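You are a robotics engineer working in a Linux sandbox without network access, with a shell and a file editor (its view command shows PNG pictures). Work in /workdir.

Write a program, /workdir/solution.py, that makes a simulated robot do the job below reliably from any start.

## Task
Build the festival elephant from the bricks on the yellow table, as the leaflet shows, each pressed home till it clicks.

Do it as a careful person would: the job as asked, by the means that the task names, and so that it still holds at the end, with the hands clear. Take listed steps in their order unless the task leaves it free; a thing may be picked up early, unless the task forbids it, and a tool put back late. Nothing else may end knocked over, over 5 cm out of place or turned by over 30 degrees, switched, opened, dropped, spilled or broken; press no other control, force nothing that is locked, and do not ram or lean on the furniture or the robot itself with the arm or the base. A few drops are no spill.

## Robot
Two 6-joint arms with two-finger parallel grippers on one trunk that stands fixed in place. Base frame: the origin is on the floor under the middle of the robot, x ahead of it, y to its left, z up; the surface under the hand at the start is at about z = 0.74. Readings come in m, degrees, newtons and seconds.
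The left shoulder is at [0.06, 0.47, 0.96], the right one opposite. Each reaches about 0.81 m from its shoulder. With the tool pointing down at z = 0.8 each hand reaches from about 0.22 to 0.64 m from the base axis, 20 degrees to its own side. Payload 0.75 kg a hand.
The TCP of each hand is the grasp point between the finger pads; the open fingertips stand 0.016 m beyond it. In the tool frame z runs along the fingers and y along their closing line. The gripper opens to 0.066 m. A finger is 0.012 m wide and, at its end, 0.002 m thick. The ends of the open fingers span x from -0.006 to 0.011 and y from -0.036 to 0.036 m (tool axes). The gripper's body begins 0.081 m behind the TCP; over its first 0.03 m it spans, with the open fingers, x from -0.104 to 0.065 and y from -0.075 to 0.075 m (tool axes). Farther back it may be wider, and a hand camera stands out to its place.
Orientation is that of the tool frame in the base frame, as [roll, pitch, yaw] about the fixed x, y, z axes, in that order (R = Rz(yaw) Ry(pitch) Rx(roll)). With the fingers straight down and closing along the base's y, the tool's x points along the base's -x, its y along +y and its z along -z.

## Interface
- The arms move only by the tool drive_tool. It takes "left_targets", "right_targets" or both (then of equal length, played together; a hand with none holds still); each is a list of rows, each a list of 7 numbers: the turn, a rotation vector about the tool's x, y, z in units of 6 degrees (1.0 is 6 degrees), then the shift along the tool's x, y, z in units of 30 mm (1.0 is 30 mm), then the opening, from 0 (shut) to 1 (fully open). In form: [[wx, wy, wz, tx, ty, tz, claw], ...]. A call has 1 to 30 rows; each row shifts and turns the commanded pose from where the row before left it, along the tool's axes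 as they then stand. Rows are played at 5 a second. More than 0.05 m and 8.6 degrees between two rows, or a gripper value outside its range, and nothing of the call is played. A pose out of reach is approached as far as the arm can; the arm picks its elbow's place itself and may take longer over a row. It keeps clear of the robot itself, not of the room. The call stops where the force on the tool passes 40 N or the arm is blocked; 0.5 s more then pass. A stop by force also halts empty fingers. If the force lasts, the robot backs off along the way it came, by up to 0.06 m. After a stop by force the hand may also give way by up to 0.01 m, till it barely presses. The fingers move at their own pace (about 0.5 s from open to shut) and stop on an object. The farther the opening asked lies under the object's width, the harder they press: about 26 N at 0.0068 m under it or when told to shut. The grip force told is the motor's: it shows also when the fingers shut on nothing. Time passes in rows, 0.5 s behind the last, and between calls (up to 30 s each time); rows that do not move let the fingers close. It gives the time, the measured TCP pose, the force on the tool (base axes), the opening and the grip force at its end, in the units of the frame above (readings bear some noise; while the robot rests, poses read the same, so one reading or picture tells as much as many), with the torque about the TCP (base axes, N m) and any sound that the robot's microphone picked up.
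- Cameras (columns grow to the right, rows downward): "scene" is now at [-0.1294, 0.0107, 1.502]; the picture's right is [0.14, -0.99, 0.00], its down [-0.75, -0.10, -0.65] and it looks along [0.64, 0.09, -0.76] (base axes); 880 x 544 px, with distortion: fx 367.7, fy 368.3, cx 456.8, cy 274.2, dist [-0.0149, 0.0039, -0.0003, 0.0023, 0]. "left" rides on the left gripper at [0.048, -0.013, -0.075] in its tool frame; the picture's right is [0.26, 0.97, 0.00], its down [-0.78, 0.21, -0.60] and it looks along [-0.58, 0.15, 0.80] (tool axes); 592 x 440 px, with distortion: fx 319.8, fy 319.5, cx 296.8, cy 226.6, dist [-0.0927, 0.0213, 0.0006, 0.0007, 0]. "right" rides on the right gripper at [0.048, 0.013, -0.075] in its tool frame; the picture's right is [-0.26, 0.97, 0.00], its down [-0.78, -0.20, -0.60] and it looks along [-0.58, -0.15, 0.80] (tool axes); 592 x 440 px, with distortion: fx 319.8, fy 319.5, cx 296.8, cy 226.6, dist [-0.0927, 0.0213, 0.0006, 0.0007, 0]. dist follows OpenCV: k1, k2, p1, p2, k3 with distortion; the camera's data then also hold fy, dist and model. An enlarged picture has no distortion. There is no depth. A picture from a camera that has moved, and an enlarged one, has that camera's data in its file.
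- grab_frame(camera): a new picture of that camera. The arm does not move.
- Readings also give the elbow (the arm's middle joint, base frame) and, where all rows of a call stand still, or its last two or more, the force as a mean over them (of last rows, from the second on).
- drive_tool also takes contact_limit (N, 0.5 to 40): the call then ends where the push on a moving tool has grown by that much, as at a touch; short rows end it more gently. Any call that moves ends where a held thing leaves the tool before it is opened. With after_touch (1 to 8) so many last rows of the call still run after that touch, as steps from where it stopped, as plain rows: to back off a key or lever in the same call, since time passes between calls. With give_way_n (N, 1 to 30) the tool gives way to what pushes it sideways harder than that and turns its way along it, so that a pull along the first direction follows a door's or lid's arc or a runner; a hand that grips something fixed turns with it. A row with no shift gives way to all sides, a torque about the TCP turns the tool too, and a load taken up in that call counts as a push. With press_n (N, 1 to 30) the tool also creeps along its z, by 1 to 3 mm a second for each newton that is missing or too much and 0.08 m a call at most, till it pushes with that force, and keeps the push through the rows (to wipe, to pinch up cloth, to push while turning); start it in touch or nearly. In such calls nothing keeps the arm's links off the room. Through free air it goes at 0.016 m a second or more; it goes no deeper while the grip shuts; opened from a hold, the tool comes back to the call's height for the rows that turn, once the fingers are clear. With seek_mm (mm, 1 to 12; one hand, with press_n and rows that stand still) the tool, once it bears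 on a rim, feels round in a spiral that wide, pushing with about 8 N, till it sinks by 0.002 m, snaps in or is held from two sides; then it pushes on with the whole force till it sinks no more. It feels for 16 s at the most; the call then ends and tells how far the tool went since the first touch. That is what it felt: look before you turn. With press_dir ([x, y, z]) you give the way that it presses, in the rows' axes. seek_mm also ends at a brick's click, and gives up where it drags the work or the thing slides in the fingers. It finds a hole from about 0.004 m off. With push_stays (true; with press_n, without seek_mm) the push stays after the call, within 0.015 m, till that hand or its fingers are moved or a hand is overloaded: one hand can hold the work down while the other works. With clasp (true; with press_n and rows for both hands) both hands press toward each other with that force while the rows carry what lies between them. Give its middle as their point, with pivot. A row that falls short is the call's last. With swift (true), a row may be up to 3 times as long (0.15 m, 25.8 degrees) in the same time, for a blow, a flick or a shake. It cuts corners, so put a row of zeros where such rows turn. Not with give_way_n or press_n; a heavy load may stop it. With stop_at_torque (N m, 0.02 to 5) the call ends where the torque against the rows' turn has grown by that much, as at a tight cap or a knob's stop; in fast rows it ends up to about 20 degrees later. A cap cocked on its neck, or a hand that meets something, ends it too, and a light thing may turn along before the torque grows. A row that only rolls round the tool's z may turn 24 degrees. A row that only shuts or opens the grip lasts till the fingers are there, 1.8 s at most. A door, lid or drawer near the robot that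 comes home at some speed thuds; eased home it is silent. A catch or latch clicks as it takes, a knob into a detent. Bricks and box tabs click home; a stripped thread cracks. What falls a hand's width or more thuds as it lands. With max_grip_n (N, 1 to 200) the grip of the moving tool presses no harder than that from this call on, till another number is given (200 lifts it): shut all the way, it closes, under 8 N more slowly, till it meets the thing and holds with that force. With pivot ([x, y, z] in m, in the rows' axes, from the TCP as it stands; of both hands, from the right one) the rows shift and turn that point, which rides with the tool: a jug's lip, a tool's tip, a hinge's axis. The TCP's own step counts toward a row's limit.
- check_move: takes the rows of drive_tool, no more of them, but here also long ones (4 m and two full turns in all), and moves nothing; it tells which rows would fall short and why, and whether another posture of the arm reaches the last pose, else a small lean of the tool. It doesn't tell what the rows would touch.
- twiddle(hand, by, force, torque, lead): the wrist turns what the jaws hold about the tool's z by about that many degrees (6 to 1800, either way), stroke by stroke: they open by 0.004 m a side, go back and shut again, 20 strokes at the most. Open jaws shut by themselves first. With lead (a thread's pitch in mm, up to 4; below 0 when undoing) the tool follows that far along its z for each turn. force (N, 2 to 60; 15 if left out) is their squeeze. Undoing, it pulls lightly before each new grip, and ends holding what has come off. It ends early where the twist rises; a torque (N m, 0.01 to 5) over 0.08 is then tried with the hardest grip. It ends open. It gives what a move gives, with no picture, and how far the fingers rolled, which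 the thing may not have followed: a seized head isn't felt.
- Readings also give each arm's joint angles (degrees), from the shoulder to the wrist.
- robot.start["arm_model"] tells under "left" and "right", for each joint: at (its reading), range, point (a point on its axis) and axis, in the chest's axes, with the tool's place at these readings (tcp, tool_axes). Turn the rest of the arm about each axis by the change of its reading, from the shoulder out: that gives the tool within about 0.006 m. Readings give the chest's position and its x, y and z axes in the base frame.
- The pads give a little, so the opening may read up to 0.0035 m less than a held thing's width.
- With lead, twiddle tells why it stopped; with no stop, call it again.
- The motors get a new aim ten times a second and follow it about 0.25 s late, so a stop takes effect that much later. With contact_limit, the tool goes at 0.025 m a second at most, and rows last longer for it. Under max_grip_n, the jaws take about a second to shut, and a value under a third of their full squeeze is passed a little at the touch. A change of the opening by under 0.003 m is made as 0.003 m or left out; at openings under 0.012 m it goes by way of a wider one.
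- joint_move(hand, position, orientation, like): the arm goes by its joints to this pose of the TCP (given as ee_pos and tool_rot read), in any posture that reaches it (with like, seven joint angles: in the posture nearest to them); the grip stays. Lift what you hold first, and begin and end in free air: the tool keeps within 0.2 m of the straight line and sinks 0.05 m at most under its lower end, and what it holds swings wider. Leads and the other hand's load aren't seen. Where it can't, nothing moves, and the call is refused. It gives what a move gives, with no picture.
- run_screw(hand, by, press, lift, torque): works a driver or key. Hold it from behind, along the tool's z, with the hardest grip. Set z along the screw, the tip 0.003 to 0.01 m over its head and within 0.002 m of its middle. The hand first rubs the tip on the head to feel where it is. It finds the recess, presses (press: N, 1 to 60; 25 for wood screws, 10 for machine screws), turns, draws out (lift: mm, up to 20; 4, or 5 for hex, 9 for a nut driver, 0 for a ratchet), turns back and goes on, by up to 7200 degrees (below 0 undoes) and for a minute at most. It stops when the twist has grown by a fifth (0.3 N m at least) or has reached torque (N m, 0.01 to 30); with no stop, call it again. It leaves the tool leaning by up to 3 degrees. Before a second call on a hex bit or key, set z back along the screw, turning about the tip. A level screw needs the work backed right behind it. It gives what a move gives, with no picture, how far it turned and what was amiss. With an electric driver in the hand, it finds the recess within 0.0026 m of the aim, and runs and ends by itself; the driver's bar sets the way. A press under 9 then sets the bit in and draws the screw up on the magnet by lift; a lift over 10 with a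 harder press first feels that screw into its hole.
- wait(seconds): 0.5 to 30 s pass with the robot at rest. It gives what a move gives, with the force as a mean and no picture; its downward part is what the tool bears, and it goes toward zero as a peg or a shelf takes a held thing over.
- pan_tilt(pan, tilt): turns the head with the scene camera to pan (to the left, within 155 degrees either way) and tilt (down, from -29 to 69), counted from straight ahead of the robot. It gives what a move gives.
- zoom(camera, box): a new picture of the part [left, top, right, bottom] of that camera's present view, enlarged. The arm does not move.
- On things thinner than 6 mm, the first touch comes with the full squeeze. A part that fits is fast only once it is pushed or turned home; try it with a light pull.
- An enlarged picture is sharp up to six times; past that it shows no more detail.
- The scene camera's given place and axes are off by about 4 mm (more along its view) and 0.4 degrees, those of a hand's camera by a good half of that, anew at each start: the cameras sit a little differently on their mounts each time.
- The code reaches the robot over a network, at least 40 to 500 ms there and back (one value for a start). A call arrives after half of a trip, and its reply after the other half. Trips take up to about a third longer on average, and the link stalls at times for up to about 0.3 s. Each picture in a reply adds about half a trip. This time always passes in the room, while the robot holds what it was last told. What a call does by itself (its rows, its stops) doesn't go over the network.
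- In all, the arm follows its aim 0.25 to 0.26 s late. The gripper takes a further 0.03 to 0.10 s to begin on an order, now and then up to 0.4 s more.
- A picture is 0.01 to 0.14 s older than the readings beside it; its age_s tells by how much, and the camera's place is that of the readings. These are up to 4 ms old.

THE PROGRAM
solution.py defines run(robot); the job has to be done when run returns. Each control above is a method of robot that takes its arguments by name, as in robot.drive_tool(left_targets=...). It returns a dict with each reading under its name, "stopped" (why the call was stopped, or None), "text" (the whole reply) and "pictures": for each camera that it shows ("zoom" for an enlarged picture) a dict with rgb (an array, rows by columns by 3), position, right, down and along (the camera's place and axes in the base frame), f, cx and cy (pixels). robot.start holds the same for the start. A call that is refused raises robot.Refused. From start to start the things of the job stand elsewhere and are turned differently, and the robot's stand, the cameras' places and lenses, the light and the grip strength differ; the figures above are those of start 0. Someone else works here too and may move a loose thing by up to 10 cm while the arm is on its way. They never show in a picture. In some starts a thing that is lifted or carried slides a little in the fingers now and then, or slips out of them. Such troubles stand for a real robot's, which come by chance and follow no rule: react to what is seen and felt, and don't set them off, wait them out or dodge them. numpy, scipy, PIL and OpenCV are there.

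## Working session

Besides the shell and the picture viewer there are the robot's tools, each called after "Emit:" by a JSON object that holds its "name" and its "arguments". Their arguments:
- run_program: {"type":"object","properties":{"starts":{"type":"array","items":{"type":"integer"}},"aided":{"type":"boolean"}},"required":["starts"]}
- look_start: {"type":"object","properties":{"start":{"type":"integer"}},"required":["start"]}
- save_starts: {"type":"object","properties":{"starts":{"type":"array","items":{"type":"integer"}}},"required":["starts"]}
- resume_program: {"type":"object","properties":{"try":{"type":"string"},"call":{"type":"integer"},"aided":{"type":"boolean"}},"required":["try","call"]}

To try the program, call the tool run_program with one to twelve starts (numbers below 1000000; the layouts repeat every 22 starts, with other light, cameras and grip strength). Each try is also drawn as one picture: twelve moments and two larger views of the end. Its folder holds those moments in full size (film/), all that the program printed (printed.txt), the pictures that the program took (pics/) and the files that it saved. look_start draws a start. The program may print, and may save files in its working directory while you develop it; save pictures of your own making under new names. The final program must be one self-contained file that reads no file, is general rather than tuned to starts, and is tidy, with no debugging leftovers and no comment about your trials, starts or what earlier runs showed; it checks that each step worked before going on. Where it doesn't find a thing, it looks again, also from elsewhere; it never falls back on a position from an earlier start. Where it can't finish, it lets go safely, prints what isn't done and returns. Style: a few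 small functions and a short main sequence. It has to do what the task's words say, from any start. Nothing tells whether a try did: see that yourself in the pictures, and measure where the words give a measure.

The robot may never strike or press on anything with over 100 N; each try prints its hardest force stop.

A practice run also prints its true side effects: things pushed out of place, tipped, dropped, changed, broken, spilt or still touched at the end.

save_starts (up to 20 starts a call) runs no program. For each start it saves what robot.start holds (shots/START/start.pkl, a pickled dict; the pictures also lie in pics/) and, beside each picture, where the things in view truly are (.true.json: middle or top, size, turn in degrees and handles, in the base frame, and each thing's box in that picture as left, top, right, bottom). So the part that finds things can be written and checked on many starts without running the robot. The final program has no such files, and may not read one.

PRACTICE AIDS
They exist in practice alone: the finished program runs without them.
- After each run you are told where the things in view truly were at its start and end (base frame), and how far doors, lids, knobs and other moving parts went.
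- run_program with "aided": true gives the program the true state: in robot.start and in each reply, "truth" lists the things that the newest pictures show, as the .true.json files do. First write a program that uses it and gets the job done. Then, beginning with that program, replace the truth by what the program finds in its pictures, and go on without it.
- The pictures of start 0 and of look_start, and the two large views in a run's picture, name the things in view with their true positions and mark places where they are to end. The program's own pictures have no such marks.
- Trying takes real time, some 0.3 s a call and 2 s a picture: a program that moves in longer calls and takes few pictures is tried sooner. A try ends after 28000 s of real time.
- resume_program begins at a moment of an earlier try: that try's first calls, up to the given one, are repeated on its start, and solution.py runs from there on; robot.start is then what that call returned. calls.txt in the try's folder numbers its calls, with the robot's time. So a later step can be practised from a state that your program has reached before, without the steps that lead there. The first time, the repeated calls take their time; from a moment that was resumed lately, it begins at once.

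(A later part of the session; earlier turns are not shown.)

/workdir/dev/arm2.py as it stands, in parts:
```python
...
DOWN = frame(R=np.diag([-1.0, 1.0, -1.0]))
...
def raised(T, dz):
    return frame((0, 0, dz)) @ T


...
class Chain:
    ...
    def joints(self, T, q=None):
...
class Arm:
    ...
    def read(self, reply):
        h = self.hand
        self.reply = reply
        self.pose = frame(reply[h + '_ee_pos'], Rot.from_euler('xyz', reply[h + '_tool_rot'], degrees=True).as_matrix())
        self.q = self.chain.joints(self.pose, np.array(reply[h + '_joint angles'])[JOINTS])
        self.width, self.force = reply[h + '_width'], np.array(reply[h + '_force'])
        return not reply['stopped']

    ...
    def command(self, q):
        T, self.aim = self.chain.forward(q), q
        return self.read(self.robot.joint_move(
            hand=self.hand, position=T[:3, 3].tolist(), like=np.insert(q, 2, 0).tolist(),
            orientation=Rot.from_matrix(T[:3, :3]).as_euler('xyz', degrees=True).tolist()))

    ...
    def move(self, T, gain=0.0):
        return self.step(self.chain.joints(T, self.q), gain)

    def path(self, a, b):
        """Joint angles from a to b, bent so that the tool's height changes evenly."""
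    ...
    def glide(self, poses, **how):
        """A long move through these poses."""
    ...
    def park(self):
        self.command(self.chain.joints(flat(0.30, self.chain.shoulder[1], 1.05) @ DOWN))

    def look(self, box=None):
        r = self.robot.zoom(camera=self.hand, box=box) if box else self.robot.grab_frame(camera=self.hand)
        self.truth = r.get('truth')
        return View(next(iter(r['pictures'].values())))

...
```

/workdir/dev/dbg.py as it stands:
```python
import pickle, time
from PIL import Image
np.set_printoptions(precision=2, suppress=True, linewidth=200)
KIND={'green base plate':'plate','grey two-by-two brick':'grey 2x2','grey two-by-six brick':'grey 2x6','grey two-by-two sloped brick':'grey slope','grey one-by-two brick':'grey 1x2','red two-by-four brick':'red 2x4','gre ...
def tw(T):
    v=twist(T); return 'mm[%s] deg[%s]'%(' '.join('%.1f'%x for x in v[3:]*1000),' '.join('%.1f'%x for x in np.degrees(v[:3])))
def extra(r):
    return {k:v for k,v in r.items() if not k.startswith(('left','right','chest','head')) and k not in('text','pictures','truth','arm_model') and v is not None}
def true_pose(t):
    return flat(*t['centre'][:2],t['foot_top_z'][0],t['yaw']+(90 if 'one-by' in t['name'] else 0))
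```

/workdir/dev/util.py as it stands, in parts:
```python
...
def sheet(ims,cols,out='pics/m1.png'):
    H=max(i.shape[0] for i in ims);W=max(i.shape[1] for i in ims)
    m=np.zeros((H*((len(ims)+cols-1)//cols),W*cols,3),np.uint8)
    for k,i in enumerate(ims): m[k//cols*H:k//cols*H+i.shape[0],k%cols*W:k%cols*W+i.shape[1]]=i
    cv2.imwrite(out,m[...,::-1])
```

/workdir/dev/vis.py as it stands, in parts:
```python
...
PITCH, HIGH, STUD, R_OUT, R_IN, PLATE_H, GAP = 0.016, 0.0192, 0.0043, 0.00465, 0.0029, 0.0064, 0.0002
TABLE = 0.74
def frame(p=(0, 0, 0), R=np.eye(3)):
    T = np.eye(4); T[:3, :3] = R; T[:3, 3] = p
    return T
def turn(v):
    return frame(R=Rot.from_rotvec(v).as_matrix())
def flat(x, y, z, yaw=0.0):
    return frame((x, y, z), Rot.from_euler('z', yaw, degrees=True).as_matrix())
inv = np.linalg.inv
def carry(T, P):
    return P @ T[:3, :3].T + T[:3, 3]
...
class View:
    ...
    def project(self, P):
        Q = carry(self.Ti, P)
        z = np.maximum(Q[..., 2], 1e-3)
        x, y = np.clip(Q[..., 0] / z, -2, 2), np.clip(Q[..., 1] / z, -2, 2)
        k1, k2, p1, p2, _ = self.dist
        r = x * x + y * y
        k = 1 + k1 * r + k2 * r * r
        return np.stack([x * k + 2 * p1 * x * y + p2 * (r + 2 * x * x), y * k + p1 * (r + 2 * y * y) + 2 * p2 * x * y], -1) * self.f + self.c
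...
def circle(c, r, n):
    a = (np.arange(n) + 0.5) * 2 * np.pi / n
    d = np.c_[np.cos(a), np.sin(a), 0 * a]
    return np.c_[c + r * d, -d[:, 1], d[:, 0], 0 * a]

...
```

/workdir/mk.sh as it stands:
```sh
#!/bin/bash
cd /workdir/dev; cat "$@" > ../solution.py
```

View /workdir/pics/m1.png

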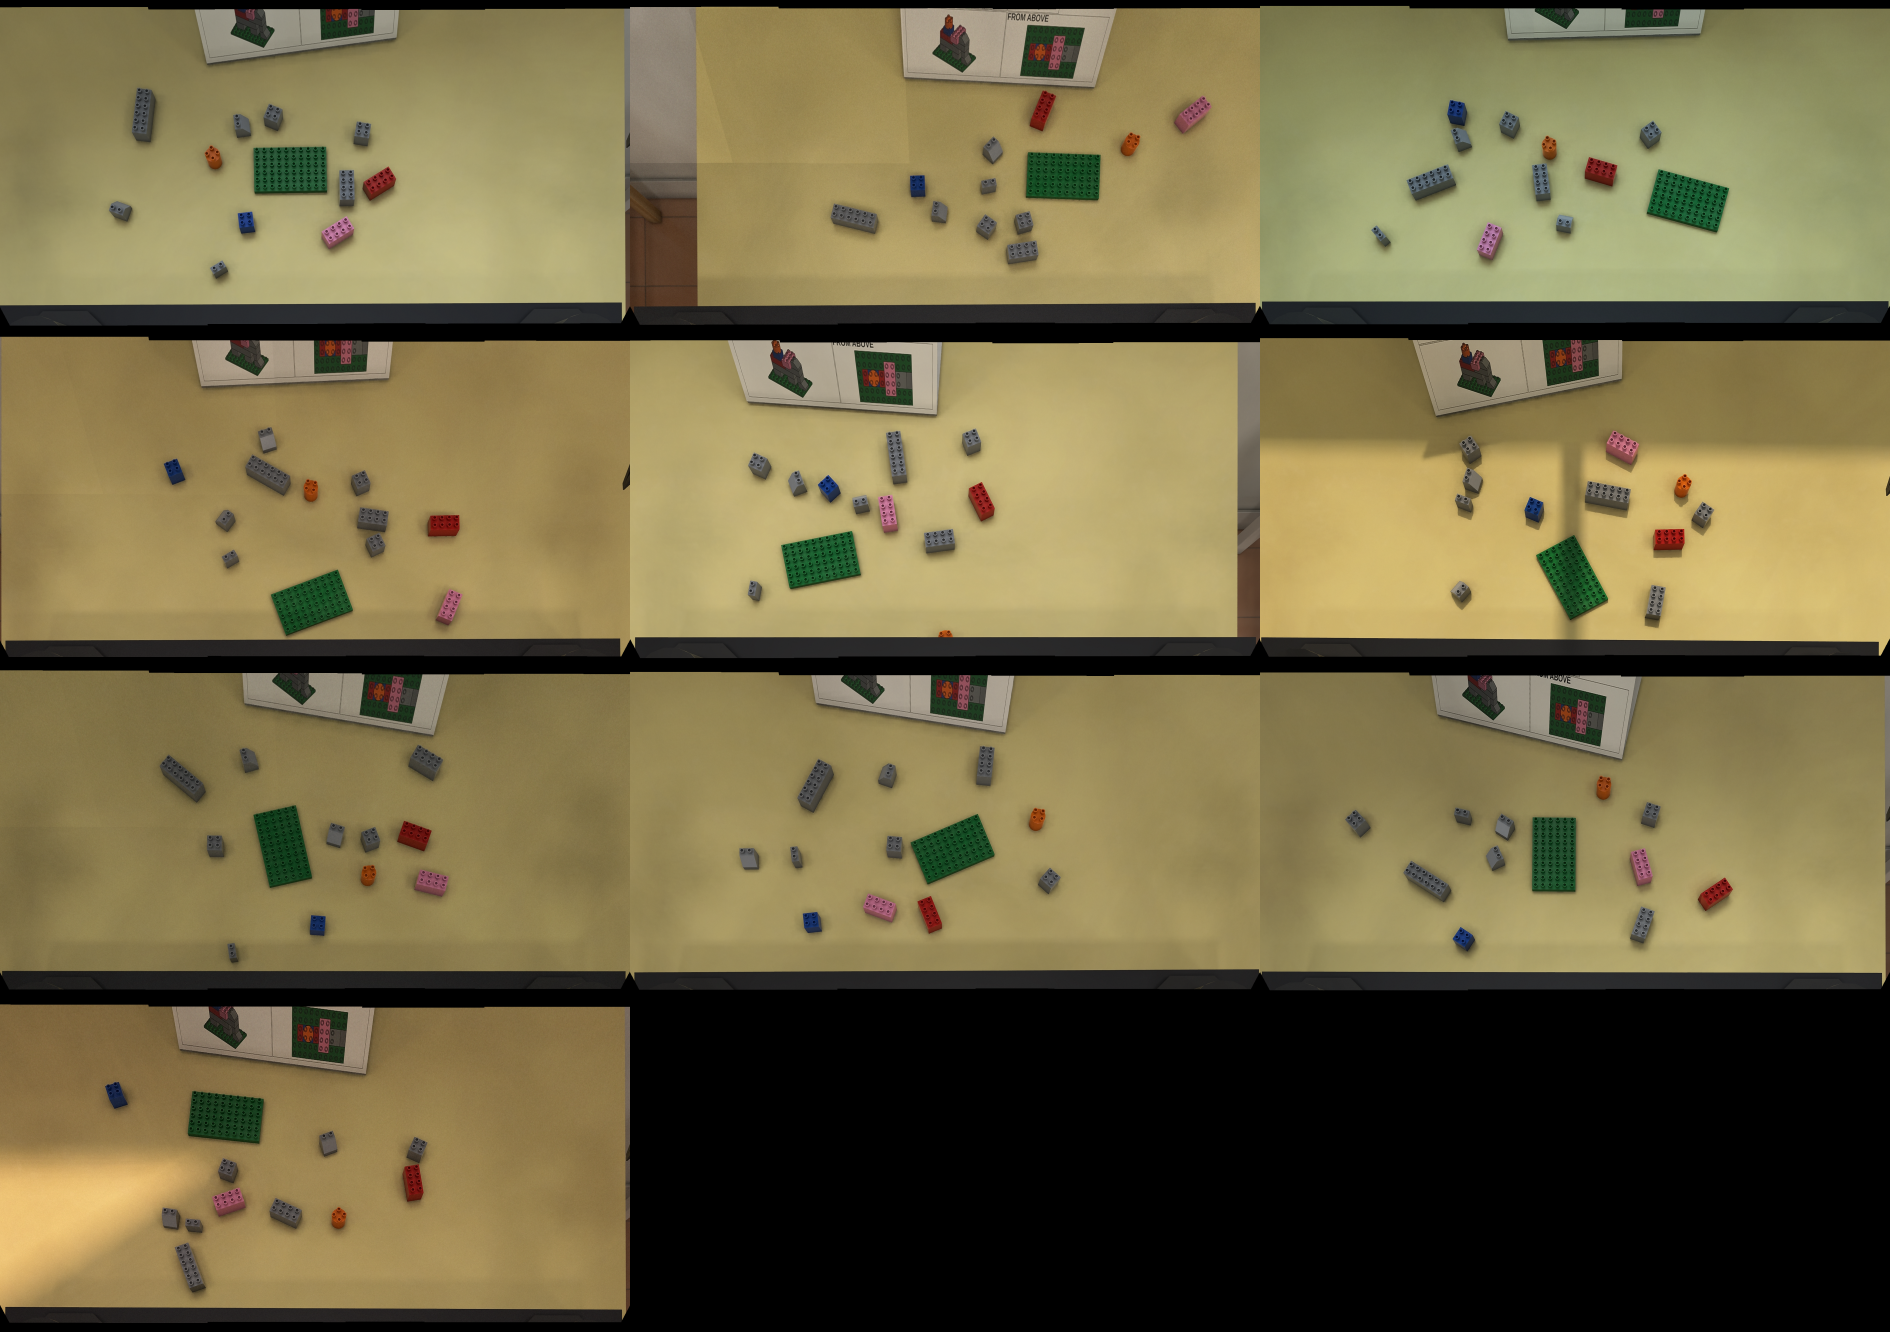

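View /workdir/pics/m2.png

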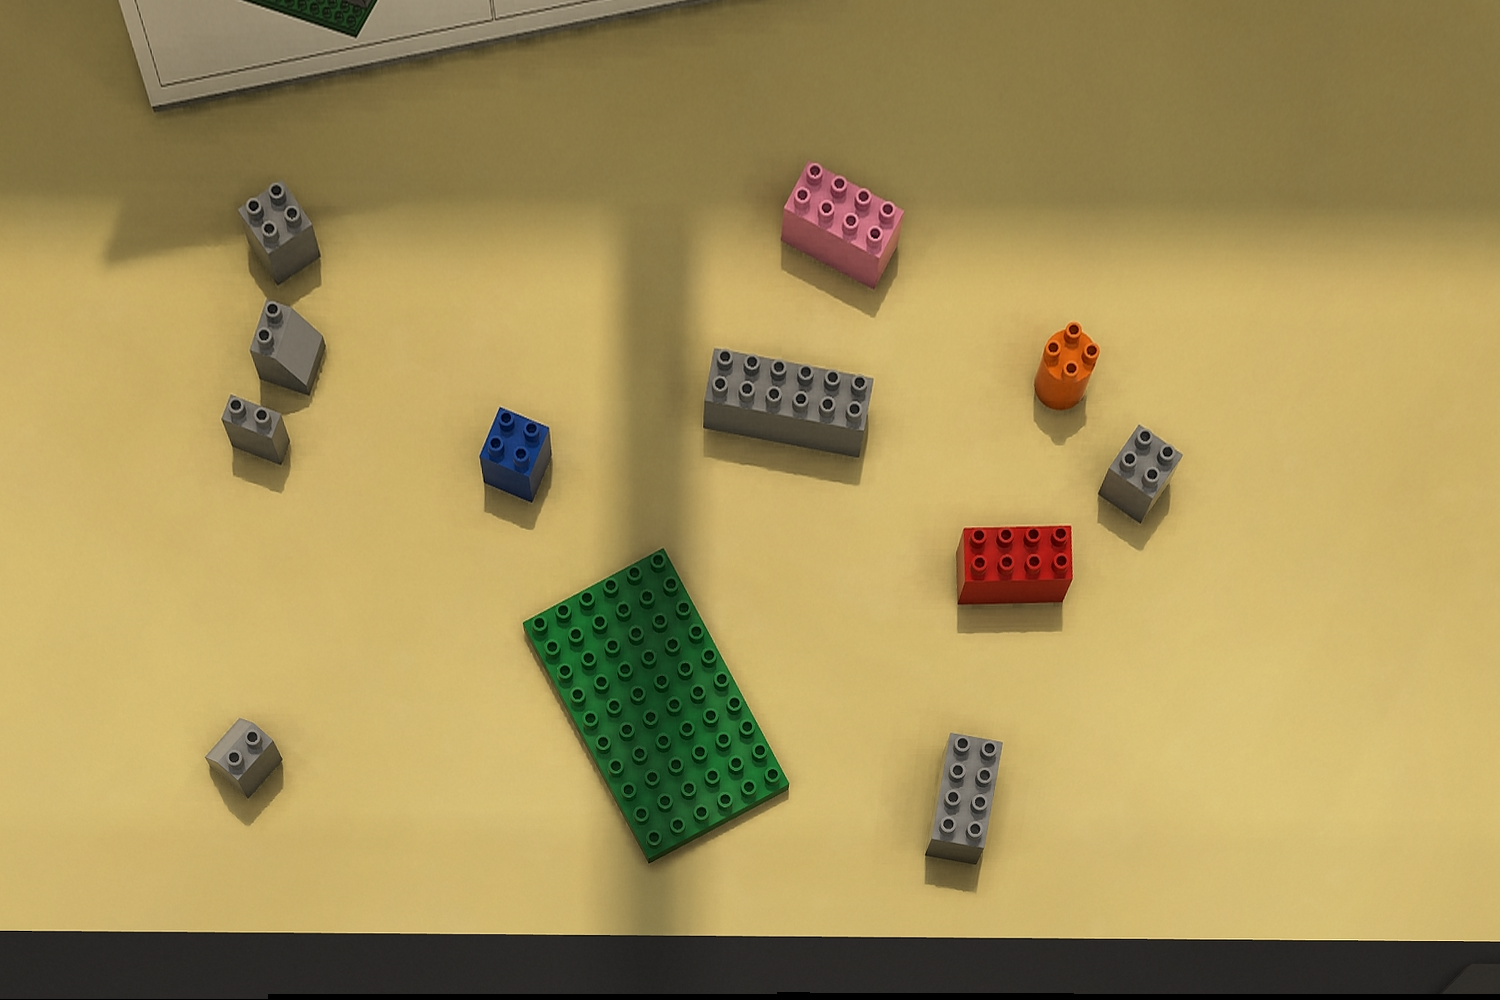

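```bash
cd /workdir; cat > dev/e11.py <<'E'
def run(robot):
    arms=[Arm(robot,h) for h in ('left','right')]
    for a in arms: a.park()
    robot.pan_tilt(pan=0,tilt=52)
    r=robot.grab_frame(camera='scene'); v=View(r['pictures']['scene'])
    a=arms[0]; out={}
    p=np.array([0.42,0.12,0.93]); d=v.eye-p; d/=np.linalg.norm(d); s=np.cross([0,0,1],d); s/=np.linalg.norm(s); u=np.cross(d,s)
    for name,R in (('y',np.c_[np.cross(d,-u),d,-u]),('x',np.c_[d,np.cross(-u,d),-u])):
        T=frame(p,R); a.command(a.chain.joints(T)); print(name,a.q)
        c=v.project(carry(a.pose,np.array([[0,0,-0.09]])))[0]
        out[name]=(robot.zoom(camera='scene',box=[int(c[0]-130),int(c[1]-80),int(c[0]+130),int(c[1]+80)])['pictures']['zoom'],a.pose)
    for name,T in (('p1',flat(0.36,0.2,0.88,180)@DOWN@turn((0,-0.0,0))),('p2',flat(0.50,0.2,0.84,170)@DOWN),('l1',flat(0.5,0.3,0.9,-30)@DOWN)):
        T=T@turn((0,0,0.2)); a.command(a.chain.joints(T))
        out[name]=(robot.grab_frame(camera='left')['pictures']['left'],a.pose)
    pickle.dump(out,open('shape.pkl','wb'))
    a.park()
    P=true_pose(r['truth'][0]); a=arms[1]
    out=P[:2,3]-a.chain.shoulder[:2]; yaw=np.degrees(np.arctan2(out[1],out[0]))
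    A=flat(*P[:2,3],TABLE+PLATE_H+0.016,yaw)@DOWN
    a.glide([raised(A,0.02)]); print('hover',tw(inv(raised(A,0.02))@a.pose))
    a.move(raised(A,0.0)); print('down',tw(inv(A)@a.pose),a.force)
    B=flat(0.33,-0.15,A[2,3],yaw+45)@DOWN
    for k in range(1,5):
        T=flat(*(A[:3,3]+(B-A)[:3,3]*k/4),yaw+45*k/4)@DOWN
        ok=a.glide([raised(T,-0.005)]); print(ok,tw(inv(T)@a.pose),a.force)
        a.look(); print([ (t['centre'],t['yaw']) for t in a.truth if 'plate' in t['name']],T[:2,3].round(3).tolist())
    a.glide([raised(a.pose,0.06)]); a.park()
E
./mk.sh vis.py arm2.py dbg.py e11.py
```

```text
(no output)
```

Emit:
{"name": "run_program", "arguments": {"starts": [2], "aided": true}}

```text
start 2: the program ran to its end; ended at 31 s after 27 calls; force stops 0; side effects: none; picture: runs/016_start2/film.png
truly, at the start (base frame, m): green base plate middle [0.439, -0.247, 0.745], turned -105.0 degrees; grey two-by-two brick middle [0.599, 0.141, 0.752], turned 63.0 degrees; grey two-by-two brick middle [0.577, -0.164, 0.752], turned -54.0 degrees; grey two-by-six brick middle [0.474, 0.311, 0.752], turned 111.0 degrees; grey two-by-two sloped brick middle [0.569, 0.246, 0.752], turned -70.0 degrees; grey one-by-two brick middle [0.359, 0.421, 0.752], turned -140.0 degrees; red two-by-four brick middle [0.497, -0.056, 0.752], turned -106.0 degrees; grey two-by-four brick middle [0.474, 0.073, 0.752], turned -173.0 degrees; pink two-by-four brick middle [0.347, 0.184, 0.752], turned -22.0 degrees; grey two-by-two sloped brick middle [0.389, 0.022, 0.752], turned -11.0 degrees; blue two-by-two brick middle [0.624, 0.255, 0.752], turned 79.0 degrees; orange round brick middle [0.548, 0.055, 0.752], turned -28.0 degrees
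truly, at the end (base frame, m): green base plate middle [0.339, -0.147, 0.745], turned -76.0 degrees; grey two-by-two brick middle [0.599, 0.141, 0.752], turned 63.0 degrees; grey two-by-two brick middle [0.577, -0.164, 0.752], turned -54.0 degrees; grey two-by-six brick middle [0.474, 0.311, 0.752], turned 111.0 degrees; grey two-by-two sloped brick middle [0.569, 0.246, 0.752], turned -70.0 degrees; grey one-by-two brick middle [0.359, 0.421, 0.752], turned -140.0 degrees; red two-by-four brick middle [0.497, -0.056, 0.752], turned -106.0 degrees; grey two-by-four brick middle [0.474, 0.073, 0.752], turned -173.0 degrees; pink two-by-four brick middle [0.347, 0.184, 0.752], turned -22.0 degrees; grey two-by-two sloped brick middle [0.389, 0.022, 0.752], turned -11.0 degrees; blue two-by-two brick middle [0.624, 0.255, 0.752], turned 79.0 degrees; orange round brick middle [0.548, 0.055, 0.752], turned -28.0 degrees
y [ 32.57  62.31  24.74  36.52 123.23 147.45]
x [ 32.57  63.06  23.39  36.98 123.92  58.47]
hover mm[0.9 -0.2 -2.2] deg[-0.1 0.1 0.1]
down mm[-3.8 -0.5 -4.4] deg[0.0 -0.4 0.6] [-2.9 -1.3  5.9]
True mm[-3.5 -9.7 -4.2] deg[0.6 -1.2 0.7] [3.7 0.2 6.4]
[([0.422, -0.227, 0.745], -100.0)] [0.412, -0.223]
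True mm[-4.5 -17.0 -4.3] deg[0.7 -1.4 1.9] [ 5.  -3.1 15.7]
[([0.403, -0.205, 0.745], -93.0)] [0.384, -0.198]
True mm[-2.6 -16.8 -4.0] deg[0.9 -1.7 2.0] [ 5.  -2.1 18.7]
[([0.377, -0.179, 0.745], -85.0)] [0.357, -0.174]
True mm[-0.5 -16.6 -4.2] deg[1.0 -1.4 2.2] [ 3.5 -3.4 14.7]
[([0.349, -0.152, 0.745], -77.0)] [0.33, -0.15]
```

```bash
cd /workdir; cat > dev/t11.py <<'E'
import pickle,sys,time
sys.path.insert(0,'dev')
from util import *
exec(open('dev/vis.py').read())
d=pickle.load(open('runs/016_start2/shape.pkl','rb')); ims=[]
for k in 'yx':
    pic,pose=d[k]; v=View(pic); im=(255*(v.rgb/255.)**0.55).astype(np.uint8).copy()
    for z in np.arange(-0.22,0.021,0.02):
        for s in np.arange(-0.12,0.121,0.02):
            uv=v.project(carry(pose,np.array([[s,0,z] if k=='y' else [0,s,z]])))[0]
            cv2.circle(im,tuple(uv.round().astype(int)),2 if abs(s)>1e-6 and abs(z)>1e-6 else 3,(255,0,0) if s>1e-6 else (0,0,255),-1)
    ims.append(im[:,150:750])
for k in ('p1','p2','l1'):
    pic,pose=d[k]; v=View(pic); im=(255*(v.rgb/255.)**0.55).astype(np.uint8).copy()
    for z,c in ((0.74,(255,0,0)),(0.78,(0,200,0)),(0.82,(0,0,255))):
        for x in (0.19,):
            for y in np.arange(-0.3,0.6,0.02):
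                uv=v.project(np.array([[x,y,z]]))[0]
                if abs(uv).max()<2000: cv2.circle(im,tuple(uv.round().astype(int)),2,c,-1)
    ims.append(im)
sheet(ims,3)
E
python dev/t11.py
```

```text
(no output)
```

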